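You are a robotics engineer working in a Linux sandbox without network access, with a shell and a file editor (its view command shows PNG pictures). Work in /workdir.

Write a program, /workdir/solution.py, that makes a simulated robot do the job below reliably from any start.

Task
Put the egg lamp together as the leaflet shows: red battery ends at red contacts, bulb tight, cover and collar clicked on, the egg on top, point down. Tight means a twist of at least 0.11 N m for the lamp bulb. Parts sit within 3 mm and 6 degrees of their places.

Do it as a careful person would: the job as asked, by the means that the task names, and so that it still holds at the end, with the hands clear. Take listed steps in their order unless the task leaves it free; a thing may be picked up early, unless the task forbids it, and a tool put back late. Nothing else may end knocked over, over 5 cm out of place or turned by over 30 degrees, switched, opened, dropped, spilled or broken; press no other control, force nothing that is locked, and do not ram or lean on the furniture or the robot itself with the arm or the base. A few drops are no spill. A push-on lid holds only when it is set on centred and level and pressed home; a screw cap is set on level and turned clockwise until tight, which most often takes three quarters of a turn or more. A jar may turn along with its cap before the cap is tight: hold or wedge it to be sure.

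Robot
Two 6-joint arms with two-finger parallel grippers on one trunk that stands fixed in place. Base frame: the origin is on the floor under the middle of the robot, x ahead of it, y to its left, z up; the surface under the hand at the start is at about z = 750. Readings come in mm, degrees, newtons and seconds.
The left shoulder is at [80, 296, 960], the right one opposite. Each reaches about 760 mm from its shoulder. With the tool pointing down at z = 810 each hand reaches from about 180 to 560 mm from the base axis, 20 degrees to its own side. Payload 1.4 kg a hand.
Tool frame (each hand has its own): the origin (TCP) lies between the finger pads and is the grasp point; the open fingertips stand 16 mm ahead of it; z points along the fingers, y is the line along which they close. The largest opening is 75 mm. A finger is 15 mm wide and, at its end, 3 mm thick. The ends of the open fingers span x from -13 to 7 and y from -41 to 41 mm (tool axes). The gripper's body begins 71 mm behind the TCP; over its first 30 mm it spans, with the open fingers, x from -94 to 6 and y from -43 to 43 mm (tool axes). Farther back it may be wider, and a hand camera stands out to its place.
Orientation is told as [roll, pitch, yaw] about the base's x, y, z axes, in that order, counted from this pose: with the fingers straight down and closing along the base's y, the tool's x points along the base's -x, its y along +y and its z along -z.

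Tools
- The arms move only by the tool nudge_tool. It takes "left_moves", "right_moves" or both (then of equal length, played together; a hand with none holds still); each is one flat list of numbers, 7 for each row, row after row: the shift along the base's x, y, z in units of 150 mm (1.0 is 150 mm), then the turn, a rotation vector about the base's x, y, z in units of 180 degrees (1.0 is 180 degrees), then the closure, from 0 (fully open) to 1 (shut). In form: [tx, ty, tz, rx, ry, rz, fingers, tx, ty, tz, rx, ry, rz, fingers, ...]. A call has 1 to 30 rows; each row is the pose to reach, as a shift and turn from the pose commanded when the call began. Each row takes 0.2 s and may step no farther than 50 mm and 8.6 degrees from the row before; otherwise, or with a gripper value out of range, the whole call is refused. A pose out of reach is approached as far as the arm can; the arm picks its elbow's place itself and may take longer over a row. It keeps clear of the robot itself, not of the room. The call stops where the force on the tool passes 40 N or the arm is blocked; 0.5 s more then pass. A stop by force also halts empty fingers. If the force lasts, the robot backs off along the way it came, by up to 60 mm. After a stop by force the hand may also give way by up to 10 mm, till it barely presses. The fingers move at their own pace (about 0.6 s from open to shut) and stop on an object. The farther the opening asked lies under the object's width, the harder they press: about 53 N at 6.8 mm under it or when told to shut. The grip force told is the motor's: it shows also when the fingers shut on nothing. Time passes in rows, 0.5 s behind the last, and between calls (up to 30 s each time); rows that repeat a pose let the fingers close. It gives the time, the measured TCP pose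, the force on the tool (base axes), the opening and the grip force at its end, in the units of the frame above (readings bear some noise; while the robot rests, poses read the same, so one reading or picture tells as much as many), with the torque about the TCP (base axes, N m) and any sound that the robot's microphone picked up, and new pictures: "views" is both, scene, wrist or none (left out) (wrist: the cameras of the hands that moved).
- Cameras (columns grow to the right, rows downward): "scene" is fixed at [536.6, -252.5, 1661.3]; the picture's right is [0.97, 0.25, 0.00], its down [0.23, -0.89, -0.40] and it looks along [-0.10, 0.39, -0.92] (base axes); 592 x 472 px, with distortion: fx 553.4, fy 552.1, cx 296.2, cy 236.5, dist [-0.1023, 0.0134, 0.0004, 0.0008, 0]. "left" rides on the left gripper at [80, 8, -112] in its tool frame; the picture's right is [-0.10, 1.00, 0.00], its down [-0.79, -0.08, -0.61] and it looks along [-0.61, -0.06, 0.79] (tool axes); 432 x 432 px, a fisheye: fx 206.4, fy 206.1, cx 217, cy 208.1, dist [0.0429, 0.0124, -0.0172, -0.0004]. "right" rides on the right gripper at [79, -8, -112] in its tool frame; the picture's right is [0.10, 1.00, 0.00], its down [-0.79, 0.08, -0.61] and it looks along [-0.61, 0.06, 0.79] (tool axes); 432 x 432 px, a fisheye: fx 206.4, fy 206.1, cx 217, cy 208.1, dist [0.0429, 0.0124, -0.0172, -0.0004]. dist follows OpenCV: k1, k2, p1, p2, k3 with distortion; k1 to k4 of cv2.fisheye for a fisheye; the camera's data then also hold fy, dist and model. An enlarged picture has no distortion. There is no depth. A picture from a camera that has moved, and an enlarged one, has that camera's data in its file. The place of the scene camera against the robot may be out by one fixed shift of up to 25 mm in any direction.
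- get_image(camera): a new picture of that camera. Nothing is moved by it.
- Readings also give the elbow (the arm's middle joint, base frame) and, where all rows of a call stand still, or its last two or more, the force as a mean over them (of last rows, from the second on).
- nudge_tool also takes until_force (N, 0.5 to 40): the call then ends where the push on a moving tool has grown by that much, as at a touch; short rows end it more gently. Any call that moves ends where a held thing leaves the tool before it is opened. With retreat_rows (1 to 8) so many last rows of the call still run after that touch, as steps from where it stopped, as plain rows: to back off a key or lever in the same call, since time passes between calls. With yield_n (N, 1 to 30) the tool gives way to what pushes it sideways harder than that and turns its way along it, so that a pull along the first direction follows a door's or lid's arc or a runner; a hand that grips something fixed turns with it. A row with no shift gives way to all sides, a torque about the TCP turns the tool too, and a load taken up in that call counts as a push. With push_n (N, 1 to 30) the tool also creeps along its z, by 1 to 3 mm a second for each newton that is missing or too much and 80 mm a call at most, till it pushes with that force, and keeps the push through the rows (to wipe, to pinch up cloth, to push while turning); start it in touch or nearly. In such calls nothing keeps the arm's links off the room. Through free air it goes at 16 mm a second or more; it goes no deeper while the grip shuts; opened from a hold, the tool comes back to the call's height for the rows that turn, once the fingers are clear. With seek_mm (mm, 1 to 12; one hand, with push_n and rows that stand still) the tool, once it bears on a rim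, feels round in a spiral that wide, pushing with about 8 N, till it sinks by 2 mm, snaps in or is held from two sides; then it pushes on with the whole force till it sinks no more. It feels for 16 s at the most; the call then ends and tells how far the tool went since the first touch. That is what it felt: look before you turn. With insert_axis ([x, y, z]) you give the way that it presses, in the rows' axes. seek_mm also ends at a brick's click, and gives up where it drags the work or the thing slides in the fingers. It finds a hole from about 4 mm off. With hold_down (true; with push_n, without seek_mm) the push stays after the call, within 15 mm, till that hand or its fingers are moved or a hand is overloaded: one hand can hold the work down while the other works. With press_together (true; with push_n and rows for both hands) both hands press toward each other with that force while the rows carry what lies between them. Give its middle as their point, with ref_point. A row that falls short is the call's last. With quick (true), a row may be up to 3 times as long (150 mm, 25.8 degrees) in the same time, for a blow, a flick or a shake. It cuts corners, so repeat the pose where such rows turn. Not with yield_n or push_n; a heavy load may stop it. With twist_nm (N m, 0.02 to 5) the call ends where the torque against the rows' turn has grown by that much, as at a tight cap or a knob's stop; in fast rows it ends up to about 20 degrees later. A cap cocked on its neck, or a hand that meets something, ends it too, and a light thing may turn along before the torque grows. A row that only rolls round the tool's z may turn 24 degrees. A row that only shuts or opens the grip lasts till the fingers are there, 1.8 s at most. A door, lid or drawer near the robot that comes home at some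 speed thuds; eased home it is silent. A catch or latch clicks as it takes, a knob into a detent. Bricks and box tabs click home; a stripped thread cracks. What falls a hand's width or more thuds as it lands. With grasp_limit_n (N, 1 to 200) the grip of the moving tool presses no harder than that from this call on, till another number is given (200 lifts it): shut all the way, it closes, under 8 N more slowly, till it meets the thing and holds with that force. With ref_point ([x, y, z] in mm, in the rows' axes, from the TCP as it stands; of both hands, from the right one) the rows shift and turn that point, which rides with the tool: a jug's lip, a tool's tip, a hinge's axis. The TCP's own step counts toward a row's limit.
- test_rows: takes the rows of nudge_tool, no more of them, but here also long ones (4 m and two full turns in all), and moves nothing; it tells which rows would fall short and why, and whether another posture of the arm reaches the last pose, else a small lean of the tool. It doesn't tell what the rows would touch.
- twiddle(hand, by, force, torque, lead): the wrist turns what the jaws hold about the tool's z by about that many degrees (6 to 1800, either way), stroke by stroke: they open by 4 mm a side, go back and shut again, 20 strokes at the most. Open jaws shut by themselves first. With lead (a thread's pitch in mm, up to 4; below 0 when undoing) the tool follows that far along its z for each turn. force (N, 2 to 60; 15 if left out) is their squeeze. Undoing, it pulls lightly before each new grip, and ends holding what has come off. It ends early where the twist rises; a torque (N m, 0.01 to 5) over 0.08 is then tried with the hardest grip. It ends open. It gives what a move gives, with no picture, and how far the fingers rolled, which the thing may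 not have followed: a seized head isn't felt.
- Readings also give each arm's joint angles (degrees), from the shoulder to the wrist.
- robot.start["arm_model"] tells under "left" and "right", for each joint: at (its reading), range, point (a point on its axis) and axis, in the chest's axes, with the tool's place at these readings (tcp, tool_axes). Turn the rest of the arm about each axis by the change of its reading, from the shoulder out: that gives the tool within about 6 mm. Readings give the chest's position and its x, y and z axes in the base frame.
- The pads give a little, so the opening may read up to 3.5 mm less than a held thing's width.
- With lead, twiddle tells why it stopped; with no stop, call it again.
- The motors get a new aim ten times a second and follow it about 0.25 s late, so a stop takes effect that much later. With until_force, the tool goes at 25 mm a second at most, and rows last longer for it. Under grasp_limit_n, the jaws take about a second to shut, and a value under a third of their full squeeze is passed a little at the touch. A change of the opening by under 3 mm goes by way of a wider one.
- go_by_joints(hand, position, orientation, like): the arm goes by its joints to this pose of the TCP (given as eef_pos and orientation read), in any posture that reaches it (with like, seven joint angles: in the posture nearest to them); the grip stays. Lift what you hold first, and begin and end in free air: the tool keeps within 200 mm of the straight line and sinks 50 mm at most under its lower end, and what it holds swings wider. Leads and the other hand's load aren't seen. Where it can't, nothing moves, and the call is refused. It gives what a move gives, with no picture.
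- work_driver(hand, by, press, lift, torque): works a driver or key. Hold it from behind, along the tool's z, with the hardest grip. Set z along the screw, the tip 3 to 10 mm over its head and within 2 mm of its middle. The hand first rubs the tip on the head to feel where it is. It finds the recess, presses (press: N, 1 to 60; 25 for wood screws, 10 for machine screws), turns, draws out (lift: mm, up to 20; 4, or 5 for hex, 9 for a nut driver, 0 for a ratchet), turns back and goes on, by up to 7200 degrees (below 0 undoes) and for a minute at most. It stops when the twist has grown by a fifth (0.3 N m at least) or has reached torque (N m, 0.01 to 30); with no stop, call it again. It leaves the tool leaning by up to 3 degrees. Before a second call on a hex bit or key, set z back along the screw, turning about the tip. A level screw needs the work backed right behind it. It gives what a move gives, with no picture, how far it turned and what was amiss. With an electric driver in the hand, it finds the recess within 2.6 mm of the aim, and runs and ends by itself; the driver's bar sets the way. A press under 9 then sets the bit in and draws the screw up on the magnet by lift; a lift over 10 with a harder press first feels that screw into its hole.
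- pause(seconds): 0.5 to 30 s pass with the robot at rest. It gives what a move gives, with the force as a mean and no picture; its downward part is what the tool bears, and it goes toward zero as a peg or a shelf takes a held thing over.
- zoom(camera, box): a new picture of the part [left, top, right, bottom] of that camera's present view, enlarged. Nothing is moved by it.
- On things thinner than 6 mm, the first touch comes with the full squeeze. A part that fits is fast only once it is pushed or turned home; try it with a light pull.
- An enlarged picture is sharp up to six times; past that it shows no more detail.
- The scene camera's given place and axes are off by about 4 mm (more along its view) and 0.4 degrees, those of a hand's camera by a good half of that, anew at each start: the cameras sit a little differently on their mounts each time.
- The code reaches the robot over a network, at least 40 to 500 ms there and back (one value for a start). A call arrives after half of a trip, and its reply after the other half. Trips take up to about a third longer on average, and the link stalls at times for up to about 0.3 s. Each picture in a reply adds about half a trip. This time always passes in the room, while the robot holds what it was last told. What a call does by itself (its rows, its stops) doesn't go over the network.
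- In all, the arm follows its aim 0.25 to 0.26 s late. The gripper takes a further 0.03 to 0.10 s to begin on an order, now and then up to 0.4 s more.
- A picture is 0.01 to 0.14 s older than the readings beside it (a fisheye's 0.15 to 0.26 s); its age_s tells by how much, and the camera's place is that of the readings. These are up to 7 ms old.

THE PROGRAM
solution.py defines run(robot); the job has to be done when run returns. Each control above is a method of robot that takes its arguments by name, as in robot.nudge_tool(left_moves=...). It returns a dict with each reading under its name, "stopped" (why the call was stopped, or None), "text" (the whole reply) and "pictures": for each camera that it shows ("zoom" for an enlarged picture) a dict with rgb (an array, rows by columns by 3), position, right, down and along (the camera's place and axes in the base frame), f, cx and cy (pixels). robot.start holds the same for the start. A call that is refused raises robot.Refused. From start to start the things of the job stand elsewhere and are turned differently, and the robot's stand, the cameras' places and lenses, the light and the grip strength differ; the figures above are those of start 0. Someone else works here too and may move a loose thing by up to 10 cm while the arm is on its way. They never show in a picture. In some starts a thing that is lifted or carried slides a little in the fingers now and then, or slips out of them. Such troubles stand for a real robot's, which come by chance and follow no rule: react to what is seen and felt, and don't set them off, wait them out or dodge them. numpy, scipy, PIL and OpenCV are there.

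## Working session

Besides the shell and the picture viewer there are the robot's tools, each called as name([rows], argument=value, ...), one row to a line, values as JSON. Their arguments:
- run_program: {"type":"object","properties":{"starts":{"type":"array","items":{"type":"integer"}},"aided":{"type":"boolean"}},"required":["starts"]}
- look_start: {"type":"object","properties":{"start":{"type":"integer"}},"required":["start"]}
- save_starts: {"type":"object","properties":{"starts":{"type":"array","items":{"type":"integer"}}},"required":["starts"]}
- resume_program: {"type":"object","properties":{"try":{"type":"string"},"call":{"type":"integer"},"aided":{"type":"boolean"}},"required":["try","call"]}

Start 0 reads:
clock: 0.0
left_eef_pos: [312.5, 243.2, 1000.2]
left_orientation: [0.2, -0.2, -0.2]
left_wrist_force: [0.1, 0.7, 0.5]
left_wrist_torque: [0.0, 0.0, -0.04]
left_width: 75.3
left_gripper_force: 0.0
left_joint angles: [11.0, 6.5, 0.0, 93.1, 80.3, 90.3, 10.8]
left_elbow: [110.9, 289.8, 1222.3]
right_eef_pos: [263.1, -73.8, 979.1]
right_orientation: [-0.4, 0.1, 0.6]
right_wrist_force: [-0.3, 0.9, 0.1]
right_wrist_torque: [0.01, 0.02, -0.01]
right_width: 74.9
right_gripper_force: 0.1
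right_joint angles: [42.7, 14.2, 0.0, 88.8, 77.3, 90.3, 42.1]
right_elbow: [122.5, -243.7, 1213.9]
chest position: [0.1, 0.0, 960.1]
chest axes: [[1.0, 0.0, 0.0], [0.0, 1.0, 0.0], [0.0, 0.0, 1.0]]
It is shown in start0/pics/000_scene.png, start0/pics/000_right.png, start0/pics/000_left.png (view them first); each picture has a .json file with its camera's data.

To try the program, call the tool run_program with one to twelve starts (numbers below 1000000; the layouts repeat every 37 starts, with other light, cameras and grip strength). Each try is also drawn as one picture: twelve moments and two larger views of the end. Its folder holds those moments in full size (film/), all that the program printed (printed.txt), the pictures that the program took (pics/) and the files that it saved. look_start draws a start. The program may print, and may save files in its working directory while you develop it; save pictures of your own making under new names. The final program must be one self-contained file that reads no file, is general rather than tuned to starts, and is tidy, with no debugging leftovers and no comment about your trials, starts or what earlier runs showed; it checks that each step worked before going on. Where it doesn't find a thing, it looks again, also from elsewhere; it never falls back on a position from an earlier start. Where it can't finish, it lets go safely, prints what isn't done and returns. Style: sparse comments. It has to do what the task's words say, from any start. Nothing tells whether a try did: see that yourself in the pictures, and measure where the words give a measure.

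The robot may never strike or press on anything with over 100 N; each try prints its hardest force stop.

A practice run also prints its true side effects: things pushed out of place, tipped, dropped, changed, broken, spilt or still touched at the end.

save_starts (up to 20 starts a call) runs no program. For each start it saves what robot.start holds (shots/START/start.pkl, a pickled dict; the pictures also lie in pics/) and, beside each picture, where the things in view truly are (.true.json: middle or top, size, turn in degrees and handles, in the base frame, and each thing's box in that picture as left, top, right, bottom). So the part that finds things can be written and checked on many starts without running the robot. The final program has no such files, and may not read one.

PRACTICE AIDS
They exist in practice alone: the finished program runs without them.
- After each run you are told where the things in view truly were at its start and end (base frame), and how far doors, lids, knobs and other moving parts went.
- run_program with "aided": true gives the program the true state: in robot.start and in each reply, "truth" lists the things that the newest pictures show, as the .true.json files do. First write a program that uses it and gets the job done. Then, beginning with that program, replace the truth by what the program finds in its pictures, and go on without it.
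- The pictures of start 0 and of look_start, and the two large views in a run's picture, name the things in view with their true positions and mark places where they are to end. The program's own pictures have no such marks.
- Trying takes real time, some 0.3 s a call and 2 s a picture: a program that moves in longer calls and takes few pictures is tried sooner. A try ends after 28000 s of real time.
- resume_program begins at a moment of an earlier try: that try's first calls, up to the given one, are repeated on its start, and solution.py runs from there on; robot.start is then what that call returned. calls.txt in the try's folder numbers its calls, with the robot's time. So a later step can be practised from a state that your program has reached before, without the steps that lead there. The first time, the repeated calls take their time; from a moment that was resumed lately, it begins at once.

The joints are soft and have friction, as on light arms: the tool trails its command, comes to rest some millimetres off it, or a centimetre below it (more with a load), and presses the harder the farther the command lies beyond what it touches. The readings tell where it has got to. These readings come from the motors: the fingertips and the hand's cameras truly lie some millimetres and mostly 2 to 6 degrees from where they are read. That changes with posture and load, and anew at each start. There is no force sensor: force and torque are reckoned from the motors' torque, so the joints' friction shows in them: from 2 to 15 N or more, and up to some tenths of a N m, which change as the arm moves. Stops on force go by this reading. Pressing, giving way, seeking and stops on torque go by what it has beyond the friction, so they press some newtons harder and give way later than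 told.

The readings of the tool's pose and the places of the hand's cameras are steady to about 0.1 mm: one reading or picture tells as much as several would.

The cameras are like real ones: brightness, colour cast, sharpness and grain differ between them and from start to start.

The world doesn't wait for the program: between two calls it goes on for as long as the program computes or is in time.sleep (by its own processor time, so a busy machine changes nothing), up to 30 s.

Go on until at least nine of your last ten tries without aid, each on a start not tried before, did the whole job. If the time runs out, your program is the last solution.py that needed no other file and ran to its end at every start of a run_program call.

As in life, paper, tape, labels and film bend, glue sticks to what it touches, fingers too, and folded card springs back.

```bash
cd /workdir; ls -laR . | head -50; cat start0/pics/*.json; nproc; python3 -c "import cv2, scipy, numpy; print(cv2.__version__, scipy.__version__, numpy.__version__)"
```

```text
.:
total 16
drwxr-xr-x  4 agent agent 4096 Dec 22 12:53 .
drwxr-xr-x 22 root  root  4096 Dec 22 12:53 ..
drwxr-xr-x  2 agent agent 4096 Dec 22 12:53 pics
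drwxr-xr-x  3 agent agent 4096 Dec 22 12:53 start0

./pics:
total 8
drwxr-xr-x 2 agent agent 4096 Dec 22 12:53 .
drwxr-xr-x 4 agent agent 4096 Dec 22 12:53 ..

./start0:
total 12
drwxr-xr-x 3 agent agent 4096 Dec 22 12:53 .
drwxr-xr-x 4 agent agent 4096 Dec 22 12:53 ..
drwxr-xr-x 2 agent agent 4096 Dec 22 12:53 pics

./start0/pics:
total 892
drwxr-xr-x 2 agent agent   4096 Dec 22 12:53 .
drwxr-xr-x 3 agent agent   4096 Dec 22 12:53 ..
-rw-r--r-- 1 agent agent    273 Jan  1  1970 000_left.json
-rw-r--r-- 1 agent agent 251713 Jan  1  1970 000_left.png
-rw-r--r-- 1 agent agent    272 Jan  1  1970 000_right.json
-rw-r--r-- 1 agent agent 240445 Jan  1  1970 000_right.png
-rw-r--r-- 1 agent agent    273 Jan  1  1970 000_scene.json
-rw-r--r-- 1 agent agent 397251 Jan  1  1970 000_scene.png
{"position": [233.3, 250.2, 1112.0], "right": [0.102, 0.9947, 0.0018], "down": [0.7853, -0.0816, 0.6138], "along": [0.6107, -0.0612, -0.7895], "f": 206.4, "cx": 217.0, "cy": 208.1, "fy": 206.1, "dist": [0.0429, 0.0124, -0.0172, -0.0004], "model": "fisheye", "age_s": 0.259}{"position": [183.7, -80.7, 1091.7], "right": [-0.1077, 0.9941, -0.0098], "down": [0.7878, 0.0914, 0.6092], "along": [0.6066, 0.0579, -0.793], "f": 206.4, "cx": 217.0, "cy": 208.1, "fy": 206.1, "dist": [0.0429, 0.0124, -0.0172, -0.0004], "model": "fisheye", "age_s": 0.18}{"position": [536.6, -252.5, 1661.3], "right": [0.9693, 0.246, 0.0], "down": [0.2256, -0.8889, -0.3987], "along": [-0.0981, 0.3865, -0.9171], "f": 553.4, "cx": 296.2, "cy": 236.5, "fy": 552.1, "dist": [-0.1023, 0.0134, 0.0004, 0.0008, 0], "model": "radial", "age_s": 0.017}2
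4.12.0 1.16.1 2.3.5
```

View /workdir/start0/pics/000_scene.png

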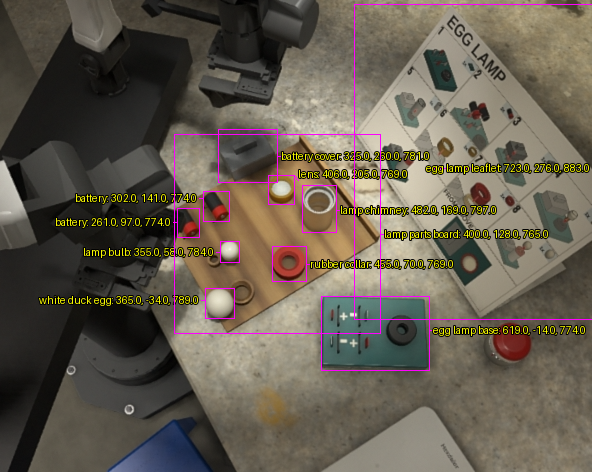

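View /workdir/start0/pics/000_right.png

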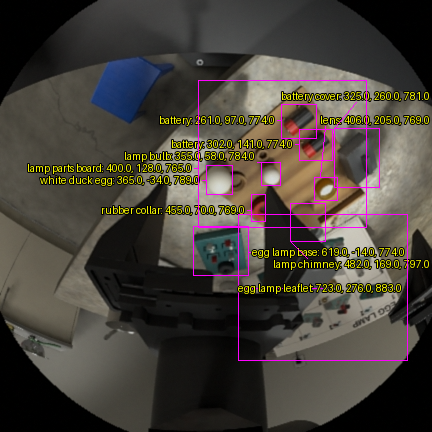

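View /workdir/start0/pics/000_left.png

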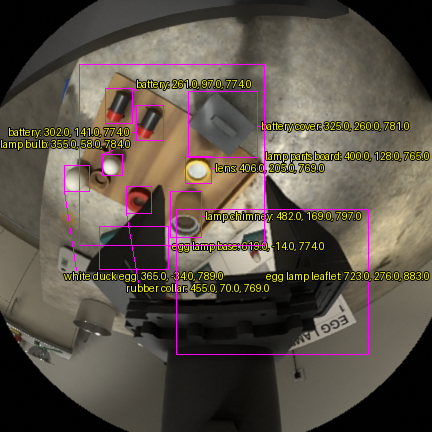

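```bash
cd /workdir; cat > solution.py <<'E'
import numpy as np, pickle
from PIL import Image
def run(robot):
    s=robot.start
    print({k:v for k,v in s.items() if k not in('pictures',)})
    boxes={'leaf':[350,0,592,320],'l1':[400,20,520,130],'l2':[360,80,480,190],'l3':[450,80,570,190],'l4':[400,150,520,260],'l5':[480,150,592,260],'l6':[430,215,550,325],'base':[315,285,435,380],'b1':[170,170,270,270],'b2':[210,120,310,220],'b3':[260,170,380,290],'b4':[190,235,290,335]}
    for k,b in boxes.items():
        r=robot.zoom(camera='scene',box=b)
        p=r['pictures']['zoom']
        print(k,{a:v for a,v in p.items() if a!='rgb'},p['rgb'].shape)
        Image.fromarray(p['rgb']).save('z_%s.png'%k)
    print(r['text'])
E
```

```text
(no output)
```

run_program(starts=[0], aided=true)

```text
start 0: the program ran to its end; ended at 5 s after 12 calls; force stops 0; side effects: none; picture: runs/001_start0/film.png
truly, at the start (base frame, mm): egg lamp base middle [619.0, -14.0, 774.0], turned 12.0 degrees; battery middle [261.0, 97.0, 774.0], turned -43.0 degrees; battery middle [302.0, 141.0, 774.0], turned -43.0 degrees; lamp chimney middle [482.0, 169.0, 797.0], turned 32.0 degrees; lens middle [406.0, 205.0, 769.0], turned -117.0 degrees; white duck egg middle [365.0, -34.0, 789.0], turned 70.0 degrees; battery cover middle [325.0, 260.0, 781.0], turned -49.0 degrees; lamp bulb middle [355.0, 58.0, 784.0], turned 56.0 degrees; rubber collar middle [455.0, 70.0, 769.0], turned -43.0 degrees; lamp parts board middle [400.0, 128.0, 765.0], turned -43.0 degrees; egg lamp leaflet middle [723.0, 276.0, 883.0], turned -48.0 degrees
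truly, at the end (base frame, mm): egg lamp base middle [619.0, -14.0, 774.0], turned 12.0 degrees; battery middle [261.0, 97.0, 774.0], turned -43.0 degrees; battery middle [302.0, 141.0, 774.0], turned -43.0 degrees; lamp chimney middle [482.0, 169.0, 797.0], turned 32.0 degrees; lens middle [406.0, 205.0, 769.0], turned -117.0 degrees; white duck egg middle [365.0, -34.0, 789.0], turned 70.0 degrees; battery cover middle [325.0, 260.0, 781.0], turned -49.0 degrees; lamp bulb middle [355.0, 58.0, 784.0], turned 56.0 degrees; rubber collar middle [455.0, 70.0, 769.0], turned -43.0 degrees; lamp parts board middle [400.0, 128.0, 765.0], turned -43.0 degrees; egg lamp leaflet middle [723.0, 276.0, 883.0], turned -48.0 degrees
1661.3]), 'right': array([0.9693, 0.246 , 0.    ]), 'down': array([ 0.2256, -0.8889, -0.3987]), 'along': array([-0.0981,  0.3865, -0.9171]), 'f': 2325.8, 'cx': -232.2, 'cy': 672.3, 'age_s': 0.032} (476, 592, 3)
l3 {'position': array([ 536.6, -252.5, 1661.3]), 'right': array([0.9693, 0.246 , 0.    ]), 'down': array([ 0.2256, -0.8889, -0.3987]), 'along': array([-0.0981,  0.3865, -0.9171]), 'f': 2284.3, 'cx': -608.4, 'cy': 670.2, 'age_s': 0.041} (476, 592, 3)
l4 {'position': array([ 536.6, -252.5, 1661.3]), 'right': array([0.9693, 0.246 , 0.    ]), 'down': array([ 0.2256, -0.8889, -0.3987]), 'along': array([-0.0981,  0.3865, -0.9171]), 'f': 2345.2, 'cx': -408.1, 'cy': 374.6, 'age_s': 0.021} (476, 592, 3)
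l5 {'position': array([ 536.6, -252.5, 1661.3]), 'right': array([0.9693, 0.246 , 0.    ]), 'down': array([ 0.2256, -0.8889, -0.3987]), 'along': array([-0.0981,  0.3865, -0.9171]), 'f': 2315.2, 'cx': -724.7, 'cy': 374.8, 'age_s': 0.02} (476, 592, 3)
l6 {'position': array([ 536.6, -252.5, 1661.3]), 'right': array([0.9693, 0.246 , 0.    ]), 'down': array([ 0.2256, -0.8889, -0.3987]), 'along': array([-0.0981,  0.3865, -0.9171]), 'f': 2334.5, 'cx': -536.1, 'cy': 93.0, 'age_s': 0.03} (476, 592, 3)
base {'position': array([ 536.6, -252.5, 1661.3]), 'right': array([0.9693, 0.246 , 0.    ]), 'down': array([ 0.2256, -0.8889, -0.3987]), 'along': array([-0.0981,  0.3865, -0.9171]), 'f': 2690.5, 'cx': -91.6, 'cy': -234.5, 'age_s': 0.022} (476, 592, 3)
b1 {'position': array([ 536.6, -252.5, 1661.3]), 'right': array([0.9693, 0.246 , 0.    ]), 'down': array([ 0.2256, -0.8889, -0.3987]), 'along': array([-0.0981,  0.3865, -0.9171]), 'f': 2611.6, 'cx': 657.9, 'cy': 316.7, 'age_s': 0.032} (476, 592, 3)
b2 {'position': array([ 536.6, -252.5, 1661.3]), 'right': array([0.9693, 0.246 , 0.    ]), 'down': array([ 0.2256, -0.8889, -0.3987]), 'along': array([-0.0981,  0.3865, -0.9171]), 'f': 2604.9, 'cx': 467.8, 'cy': 553.8, 'age_s': 0.041} (476, 592, 3)
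b3 {'position': array([ 536.6, -252.5, 1661.3]), 'right': array([0.9693, 0.246 , 0.    ]), 'down': array([ 0.2256, -0.8889, -0.3987]), 'along': array([-0.0981,  0.3865, -0.9171]), 'f': 2182.4, 'cx': 201.6, 'cy': 264.0, 'age_s': 0.017} (476, 592, 3)
b4 {'position': array([ 536.6, -252.5, 1661.3]), 'right': array([0.9693, 0.246 , 0.    ]), 'down': array([ 0.2256, -0.8889, -0.3987]), 'along': array([-0.0981,  0.3865, -0.9171]), 'f': 2609.3, 'cx': 562.8, 'cy': 7.1, 'age_s': 0.047} (476, 592, 3)
4.72 times; it has an f, cx and cy of its own
```

save_starts(starts=[0,1,2,3,4,5,6,7,8,9,10,11,12,13,14,15,16,17,18,19])

```text
shots/0: start.pkl, pics/000_scene.true.json, pics/000_right.true.json, pics/000_left.true.json
shots/1: start.pkl, pics/000_scene.true.json, pics/000_right.true.json, pics/000_left.true.json
shots/2: start.pkl, pics/000_scene.true.json, pics/000_right.true.json, pics/000_left.true.json
shots/3: start.pkl, pics/000_scene.true.json, pics/000_right.true.json, pics/000_left.true.json
shots/4: start.pkl, pics/000_scene.true.json, pics/000_right.true.json, pics/000_left.true.json
shots/5: start.pkl, pics/000_scene.true.json, pics/000_right.true.json, pics/000_left.true.json
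shots/6: start.pkl, pics/000_scene.true.json, pics/000_right.true.json, pics/000_left.true.json
shots/7: start.pkl, pics/000_scene.true.json, pics/000_right.true.json, pics/000_left.true.json
shots/8: start.pkl, pics/000_scene.true.json, pics/000_right.true.json, pics/000_left.true.json
shots/9: start.pkl, pics/000_scene.true.json, pics/000_right.true.json, pics/000_left.true.json
shots/10: start.pkl, pics/000_scene.true.json, pics/000_right.true.json, pics/000_left.true.json
shots/11: start.pkl, pics/000_scene.true.json, pics/000_right.true.json, pics/000_left.true.json
shots/12: start.pkl, pics/000_scene.true.json, pics/000_right.true.json, pics/000_left.true.json
shots/13: start.pkl, pics/000_scene.true.json, pics/000_right.true.json, pics/000_left.true.json
shots/14: start.pkl, pics/000_scene.true.json, pics/000_right.true.json, pics/000_left.true.json
shots/15: start.pkl, pics/000_scene.true.json, pics/000_right.true.json, pics/000_left.true.json
shots/16: start.pkl, pics/000_scene.true.json, pics/000_right.true.json, pics/000_left.true.json
shots/17: start.pkl, pics/000_scene.true.json, pics/000_right.true.json, pics/000_left.true.json
shots/18: start.pkl, pics/000_scene.true.json, pics/000_right.true.json, pics/000_left.true.json
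shots/19: start.pkl, pics/000_scene.true.json, pics/000_right.true.json, pics/000_left.true.json
```

```bash
cd /workdir; ls -R runs/001_start0; head -c 9000 runs/001_start0/printed.txt; echo; cat shots/0/pics/000_scene.true.json
```

```text
runs/001_start0:
calls.txt
film
film.png
pics
printed.txt
solution.py
z_b1.png
z_b2.png
z_b3.png
z_b4.png
z_base.png
z_l1.png
z_l2.png
z_l3.png
z_l4.png
z_l5.png
z_l6.png
z_leaf.png

runs/001_start0/film:
00_0s.png
01_0s.png
02_0s.png
03_0s.png
04_0s.png
05_0s.png
06_5s.png
07_5s.png
08_5s.png
09_5s.png
10_5s.png
11_5s.png

runs/001_start0/pics:
000_left.json
000_left.png
000_right.json
000_right.png
000_scene.json
000_scene.png
001_zoom.json
001_zoom.png
002_zoom.json
002_zoom.png
003_zoom.json
003_zoom.png
004_zoom.json
004_zoom.png
005_zoom.json
005_zoom.png
006_zoom.json
006_zoom.png
007_zoom.json
007_zoom.png
008_zoom.json
008_zoom.png
009_zoom.json
009_zoom.png
010_zoom.json
010_zoom.png
011_zoom.json
011_zoom.png
012_zoom.json
012_zoom.png
{'stopped': None, 'text': 'clock: 0.0\nleft_eef_pos: [312.5, 243.2, 1000.2]\nleft_orientation: [0.2, -0.2, -0.2]\nleft_wrist_force: [0.1, 0.7, 0.5]\nleft_wrist_torque: [0.0, 0.0, -0.04]\nleft_width: 75.3\nleft_gripper_force: 0.0\nleft_joint angles: [11.0, 6.5, 0.0, 93.1, 80.3, 90.3, 10.8]\nleft_elbow: [110.9, 289.8, 1222.3]\nright_eef_pos: [263.1, -73.8, 979.1]\nright_orientation: [-0.4, 0.1, 0.6]\nright_wrist_force: [-0.3, 0.9, 0.1]\nright_wrist_torque: [0.01, 0.02, -0.01]\nright_width: 74.9\nright_gripper_force: 0.1\nright_joint angles: [42.7, 14.2, 0.0, 88.8, 77.3, 90.3, 42.1]\nright_elbow: [122.5, -243.7, 1213.9]\nchest position: [0.1, 0.0, 960.1]\nchest axes: [[1.0, 0.0, 0.0], [0.0, 1.0, 0.0], [0.0, 0.0, 1.0]]', 'clock': 0.0, 'left_eef_pos': [312.5, 243.2, 1000.2], 'left_orientation':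 [0.2, -0.2, -0.2], 'left_wrist_force': [0.1, 0.7, 0.5], 'left_wrist_torque': [0.0, 0.0, -0.04], 'left_width': 75.3, 'left_gripper_force': 0.0, 'left_joint angles': [11.0, 6.5, 0.0, 93.1, 80.3, 90.3, 10.8], 'left_elbow': [110.9, 289.8, 1222.3], 'right_eef_pos': [263.1, -73.8, 979.1], 'right_orientation': [-0.4, 0.1, 0.6], 'right_wrist_force': [-0.3, 0.9, 0.1], 'right_wrist_torque': [0.01, 0.02, -0.01], 'right_width': 74.9, 'right_gripper_force': 0.1, 'right_joint angles': [42.7, 14.2, 0.0, 88.8, 77.3, 90.3, 42.1], 'right_elbow': [122.5, -243.7, 1213.9], 'chest position': [0.1, 0.0, 960.1], 'chest axes': [[1.0, 0.0, 0.0], [0.0, 1.0, 0.0], [0.0, 0.0, 1.0]], 'truth': [{'name': 'egg lamp base', 'centre': [619.0, -14.0, 774.0], 'size': [170.0, 115.0, 49.0], 'yaw': 12.0, 'tilt': 0, 'foot_top_z': [750.0, 799.0]}, {'name': 'battery', 'centre': [261.0, 97.0, 774.0], 'size': [50.0, 26.0, 26.0], 'yaw': -43.0, 'tilt': 11, 'foot_top_z': [758.0, 789.0]}, {'name': 'battery', 'centre': [302.0, 141.0, 774.0], 'size': [50.0, 26.0, 26.0], 'yaw': -43.0, 'tilt': 11, 'foot_top_z': [758.0, 789.0]}, {'name': 'lamp chimney', 'centre': [482.0, 169.0, 797.0], 'size': [54.0, 54.0, 78.0], 'yaw': 32.0, 'tilt': 0, 'foot_top_z': [758.0, 836.0]}, {'name': 'lens', 'centre': [406.0, 205.0, 769.0], 'size': [47.0, 47.0, 22.0], 'yaw': -117.0, 'tilt': 0, 'foot_top_z': [758.0, 780.0]}, {'name': 'white duck egg', 'centre': [365.0, -34.0, 789.0], 'size': [45.0, 45.0, 62.0], 'yaw': 70.0, 'tilt': 0, 'foot_top_z': [758.0, 820.0]}, {'name': 'battery cover', 'centre': [325.0, 260.0, 781.0], 'size': [67.0, 87.0, 52.0], 'yaw': -49.0, 'tilt': 8, 'foot_top_z': [750.0, 812.0]}, {'name': 'lamp bulb', 'centre': [355.0, 58.0, 784.0], 'size': [30.0, 30.0, 53.0], 'yaw': 56.0, 'tilt': 0, 'foot_top_z': [758.0, 811.0]}, {'name':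 'rubber collar', 'centre': [455.0, 70.0, 769.0], 'size': [56.0, 56.0, 22.0], 'yaw': -43.0, 'tilt': 0, 'foot_top_z': [758.0, 780.0]}, {'name': 'lamp parts board', 'centre': [400.0, 128.0, 765.0], 'size': [250.0, 310.0, 30.0], 'yaw': -43.0, 'tilt': 0, 'foot_top_z': [750.0, 780.0]}, {'name': 'egg lamp leaflet', 'centre': [723.0, 276.0, 883.0], 'size': [420.0, 193.0, 265.0], 'yaw': -48.0, 'tilt': 0, 'foot_top_z': [750.0, 1015.0]}], 'arm_model': {'left': {'at': [11.03, 6.47, 0.0, 93.08, 80.27, 90.27, 10.81], 'range': [[-148.0, 173.0], [-88.0, 118.0], [0.0, 0.0], [2.0, 175.0], [-88.0, 88.0], [2.0, 178.0], [-118.0, 118.0]], 'point': [[60.0, 300.0, -40.9], [79.6, 296.1, 0.0], [79.6, 296.1, 0.0], [108.8, 290.5, 262.3], [355.8, 242.3, 280.8], [394.8, 234.7, 207.0], [356.1, 242.4, 171.5]], 'axis': [[0.0, 0.0, -1.0], [0.1914, 0.9815, 0.0], [0.0, 0.0, 0.0], [0.1914, 0.9815, 0.0], [0.1914, 0.9815, 0.0], [0.9815, -0.1914, 0.0031], [-0.004, -0.0041, 1.0]], 'slides': [False, False, False, False, False, False, False], 'tcp': [312.6, 243.1, 40.4], 'tool_axes': [[-1.0, 0.0039, -0.004], [0.0039, 1.0, 0.0041], [0.004, 0.0041, -1.0]]}, 'right': {'at': [42.68, 14.15, 0.0, 88.84, 77.34, 90.27, 42.07], 'range': [[-148.0, 173.0], [-88.0, 118.0], [0.0, 0.0], [2.0, 175.0], [-88.0, 88.0], [2.0, 178.0], [-118.0, 118.0]], 'point': [[60.0, -300.0, -40.9], [74.7, -286.4, 0.0], [74.7, -286.4, 0.0], [122.1, -242.7, 256.0], [307.5, -71.7, 259.3], [336.3, -45.2, 185.1], [307.2, -72.2, 150.1]], 'axis': [[0.0, 0.0, 1.0], [-0.678, 0.7351, 0.0], [0.0, 0.0, 0.0], [-0.678, 0.7351, 0.0], [-0.678, 0.7351, 0.0], [-0.7351, -0.6779, 0.0059], [-0.0012, -0.0074, -1.0]], 'slides': [False, False, False, False, False, False, False], 'tcp': [263.0, -73.7, 19.1], 'tool_axes': [[-0.9999, -0.0108, 0.0013], [-0.0108, 0.9999, -0.0074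], [-0.0012, -0.0074, -1.0]]}}}
leaf {'position': array([ 536.6, -252.5, 1661.3]), 'right': array([0.9693, 0.246 , 0.    ]), 'down': array([ 0.2256, -0.8889, -0.3987]), 'along': array([-0.0981,  0.3865, -0.9171]), 'f': 785.1, 'cx': 145.5, 'cy': 353.7, 'age_s': 0.026} (476, 592, 3)
l1 {'position': array([ 536.6, -252.5, 1661.3]), 'right': array([0.9693, 0.246 , 0.    ]), 'down': array([ 0.2256, -0.8889, -0.3987]), 'along': array([-0.0981,  0.3865, -0.9171]), 'f': 2254.3, 'cx': -387.9, 'cy': 914.3, 'age_s': 0.016} (476, 592, 3)
l2 {'position': array([ 536.6, -252.5, 1661.3]), 'right': array([0.9693, 0.246 , 0.    ]), 'down': array([ 0.2256, -0.8889, -0.3987]), 'along': array([-0.0981,  0.3865, -0.9171]), 'f': 2325.8, 'cx': -232.2, 'cy': 672.3, 'age_s': 0.032} (476, 592, 3)
l3 {'position': array([ 536.6, -252.5, 1661.3]), 'right': array([0.9693, 0.246 , 0.    ]), 'down': array([ 0.2256, -0.8889, -0.3987]), 'along': array([-0.0981,  0.3865, -0.9171]), 'f': 2284.3, 'cx': -608.4, 'cy': 670.2, 'age_s': 0.041} (476, 592, 3)
l4 {'position': array([ 536.6, -252.5, 1661.3]), 'right': array([0.9693, 0.246 , 0.    ]), 'down': array([ 0.2256, -0.8889, -0.3987]), 'along': array([-0.0981,  0.3865, -0.9171]), 'f': 2345.2, 'cx': -408.1, 'cy': 374.6, 'age_s': 0.021} (476, 592, 3)
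l5 {'position': array([ 536.6, -252.5, 1661.3]), 'right': array([0.9693, 0.246 , 0.    ]), 'down': array([ 0.2256, -0.8889, -0.3987]), 'along': array([-0.0981,  0.3865, -0.9171]), 'f': 2315.2, 'cx': -724.7, 'cy': 374.8, 'age_s': 0.02} (476, 592, 3)
l6 {'position': array([ 536.6, -252.5, 1661.3]), 'right': array([0.9693, 0.246 , 0.    ]), 'down': array([ 0.2256, -0.8889, -0.3987]), 'along': array([-0.0981,  0.3865, -0.9171]), 'f': 2334.5, 'cx': -536.1, 'cy': 93.0, 'age_s': 0.03} (476, 592, 3)
base {'position': array([ 536.6, -252.5, 1661.3]), 'right': array([0.9693, 0.246 , 0.    ]), 'down': array([ 0.2256, -0.8889, -0.3987]), 'along': array([-0.0981,  0.3865, -0.9171]), 'f': 2690.5, 'cx': -91.6, 'cy': -234.5, 'age_s': 0.022} (476, 592, 3)
b1 {'position': array([ 536.6, -252.5, 1661.3]), 'right': array([0.9693, 0.246 , 0.    ]), 'down': array([ 0.2256, -0.8889, -0.3987]), 'along': array([-0.0981,  0.3865, -0.9171]), 'f': 2611.6, 'cx': 657.9, 'cy': 316.7, 'age_s': 0.032} (476, 592, 3)
b2 {'position': array([ 536.6, -252.5, 1661.3]), 'right': array([0.9693, 0.246 , 0.    ]), 'down': array([ 0.2256, -0.8889, -0.3987]), 'along': array([-0.0981,  0.3865, -0.9171]), 'f': 2604.9, 'cx': 467.8, 'cy': 553.8, 'age_s': 0.041} (476, 592, 3)
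b3 {'position': array([ 536.6, -252.5, 1661.3]), 'right': array([0.9693, 0.246 , 0.    ]), 'down': array([ 0.2256, -0.8889, -0.3987]), 'along': array([-0.0981,  0.3865, -0.9171]), 'f': 2182.4, 'cx': 201.6, 'cy': 264.0, 'age_s': 0.017} (476, 592, 3)
b4 {'position': array([ 536.6, -252.5, 1661.3]), 'right': array([0.9693, 0.246 , 0.    ]), 'down': array([ 0.2256, -0.8889, -0.3987]), 'along': array([-0.0981,  0.3865, -0.9171]), 'f': 2609.3, 'cx': 562.8, 'cy': 7.1, 'age_s': 0.047} (476, 592, 3)
4.72 times; it has an f, cx and cy of its own

{"time_s": 0.0, "things": [{"name": "egg lamp base", "centre": [619.0, -14.0, 774.0], "size": [170.0, 115.0, 49.0], "yaw": 12.0, "tilt": 0, "foot_top_z": [750.0, 799.0], "box": [321, 296, 429, 370]}, {"name": "battery", "centre": [261.0, 97.0, 774.0], "size": [50.0, 26.0, 26.0], "yaw": -43.0, "tilt": 11, "foot_top_z": [758.0, 789.0], "box": [177, 208, 199, 237]}, {"name": "battery", "centre": [302.0, 141.0, 774.0], "size": [50.0, 26.0, 26.0], "yaw": -43.0, "tilt": 11, "foot_top_z": [758.0, 789.0], "box": [203, 191, 229, 221]}, {"name": "lamp chimney", "centre": [482.0, 169.0, 797.0], "size": [54.0, 54.0, 78.0], "yaw": 32.0, "tilt": 0, "foot_top_z": [758.0, 836.0], "box": [302, 185, 336, 232]}, {"name": "lens", "centre": [406.0, 205.0, 769.0], "size": [47.0, 47.0, 22.0], "yaw": -117.0, "tilt": 0, "foot_top_z": [758.0, 780.0], "box": [268, 175, 294, 204]}, {"name": "white duck egg", "centre": [365.0, -34.0, 789.0], "size": [45.0, 45.0, 62.0], "yaw": 70.0, "tilt": 0, "foot_top_z": [758.0, 820.0], "box": [205, 288, 234, 318]}, {"name": "battery cover", "centre": [325.0, 260.0, 781.0], "size": [67.0, 87.0, 52.0], "yaw": -49.0, "tilt": 8, "foot_top_z": [750.0, 812.0], "box": [218, 129, 277, 182]}, {"name": "lamp bulb", "centre": [355.0, 58.0, 784.0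], "size": [30.0, 30.0, 53.0], "yaw": 56.0, "tilt": 0, "foot_top_z": [758.0, 811.0], "box": [220, 241, 239, 262]}, {"name": "rubber collar", "centre": [455.0, 70.0, 769.0], "size": [56.0, 56.0, 22.0], "yaw": -43.0, "tilt": 0, "foot_top_z": [758.0, 780.0], "box": [272, 246, 306, 281]}, {"name": "lamp parts board", "centre": [400.0, 128.0, 765.0], "size": [250.0, 310.0, 30.0], "yaw": -43.0, "tilt": 0, "foot_top_z": [750.0, 780.0], "box": [174, 134, 380, 333]}, {"name": "egg lamp leaflet", "centre": [723.0, 276.0, 883.0], "size": [420.0, 193.0, 265.0], "yaw": -48.0, "tilt": 0, "foot_top_z": [750.0, 1015.0], "box": [354, 4, 601, 319]}]}
```

View /workdir/runs/001_start0/z_leaf.png

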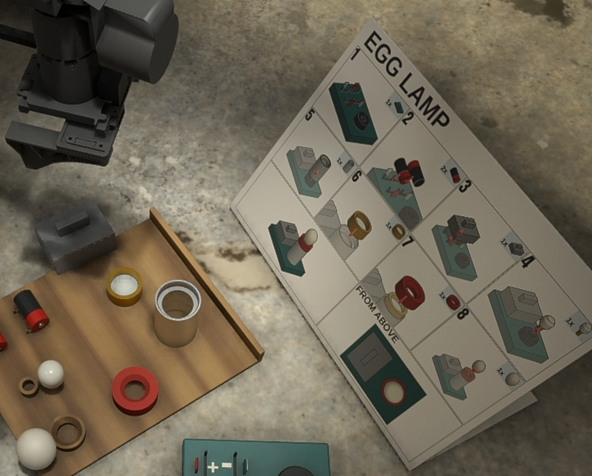

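```bash
cd /workdir; mkdir -p tmp; cat > mont.py <<'E'
import sys
from PIL import Image, ImageDraw
def mont(files,out,cols=3,scale=1.0,labels=None):
    ims=[Image.open(f).convert('RGB') if isinstance(f,str) else Image.fromarray(f) for f in files]
    ims=[i.resize((int(i.width*scale),int(i.height*scale)),Image.LANCZOS) for i in ims]
    w=max(i.width for i in ims);h=max(i.height for i in ims)
    rows=(len(ims)+cols-1)//cols
    M=Image.new('RGB',(w*cols,h*rows))
    d=ImageDraw.Draw(M)
    for k,i in enumerate(ims):
        M.paste(i,(k%cols*w,k//cols*h))
        t=labels[k] if labels else (files[k][-34:] if isinstance(files[k],str) else str(k))
        d.text((k%cols*w+3,k//cols*h+3),t,fill=(255,255,0))
    M.save(out)
if __name__=='__main__':
    mont(sys.argv[4:],sys.argv[1],int(sys.argv[2]),float(sys.argv[3]))
E
python3 mont.py tmp/a.png 3 1 runs/001_start0/z_l[1-6].png; python3 mont.py tmp/b.png 3 1 runs/001_start0/z_b*.png; python3 mont.py tmp/c.png 4 0.8 $(for i in $(seq 0 11); do echo shots/$i/pics/000_scene.png; done)
```

```text
(no output)
```

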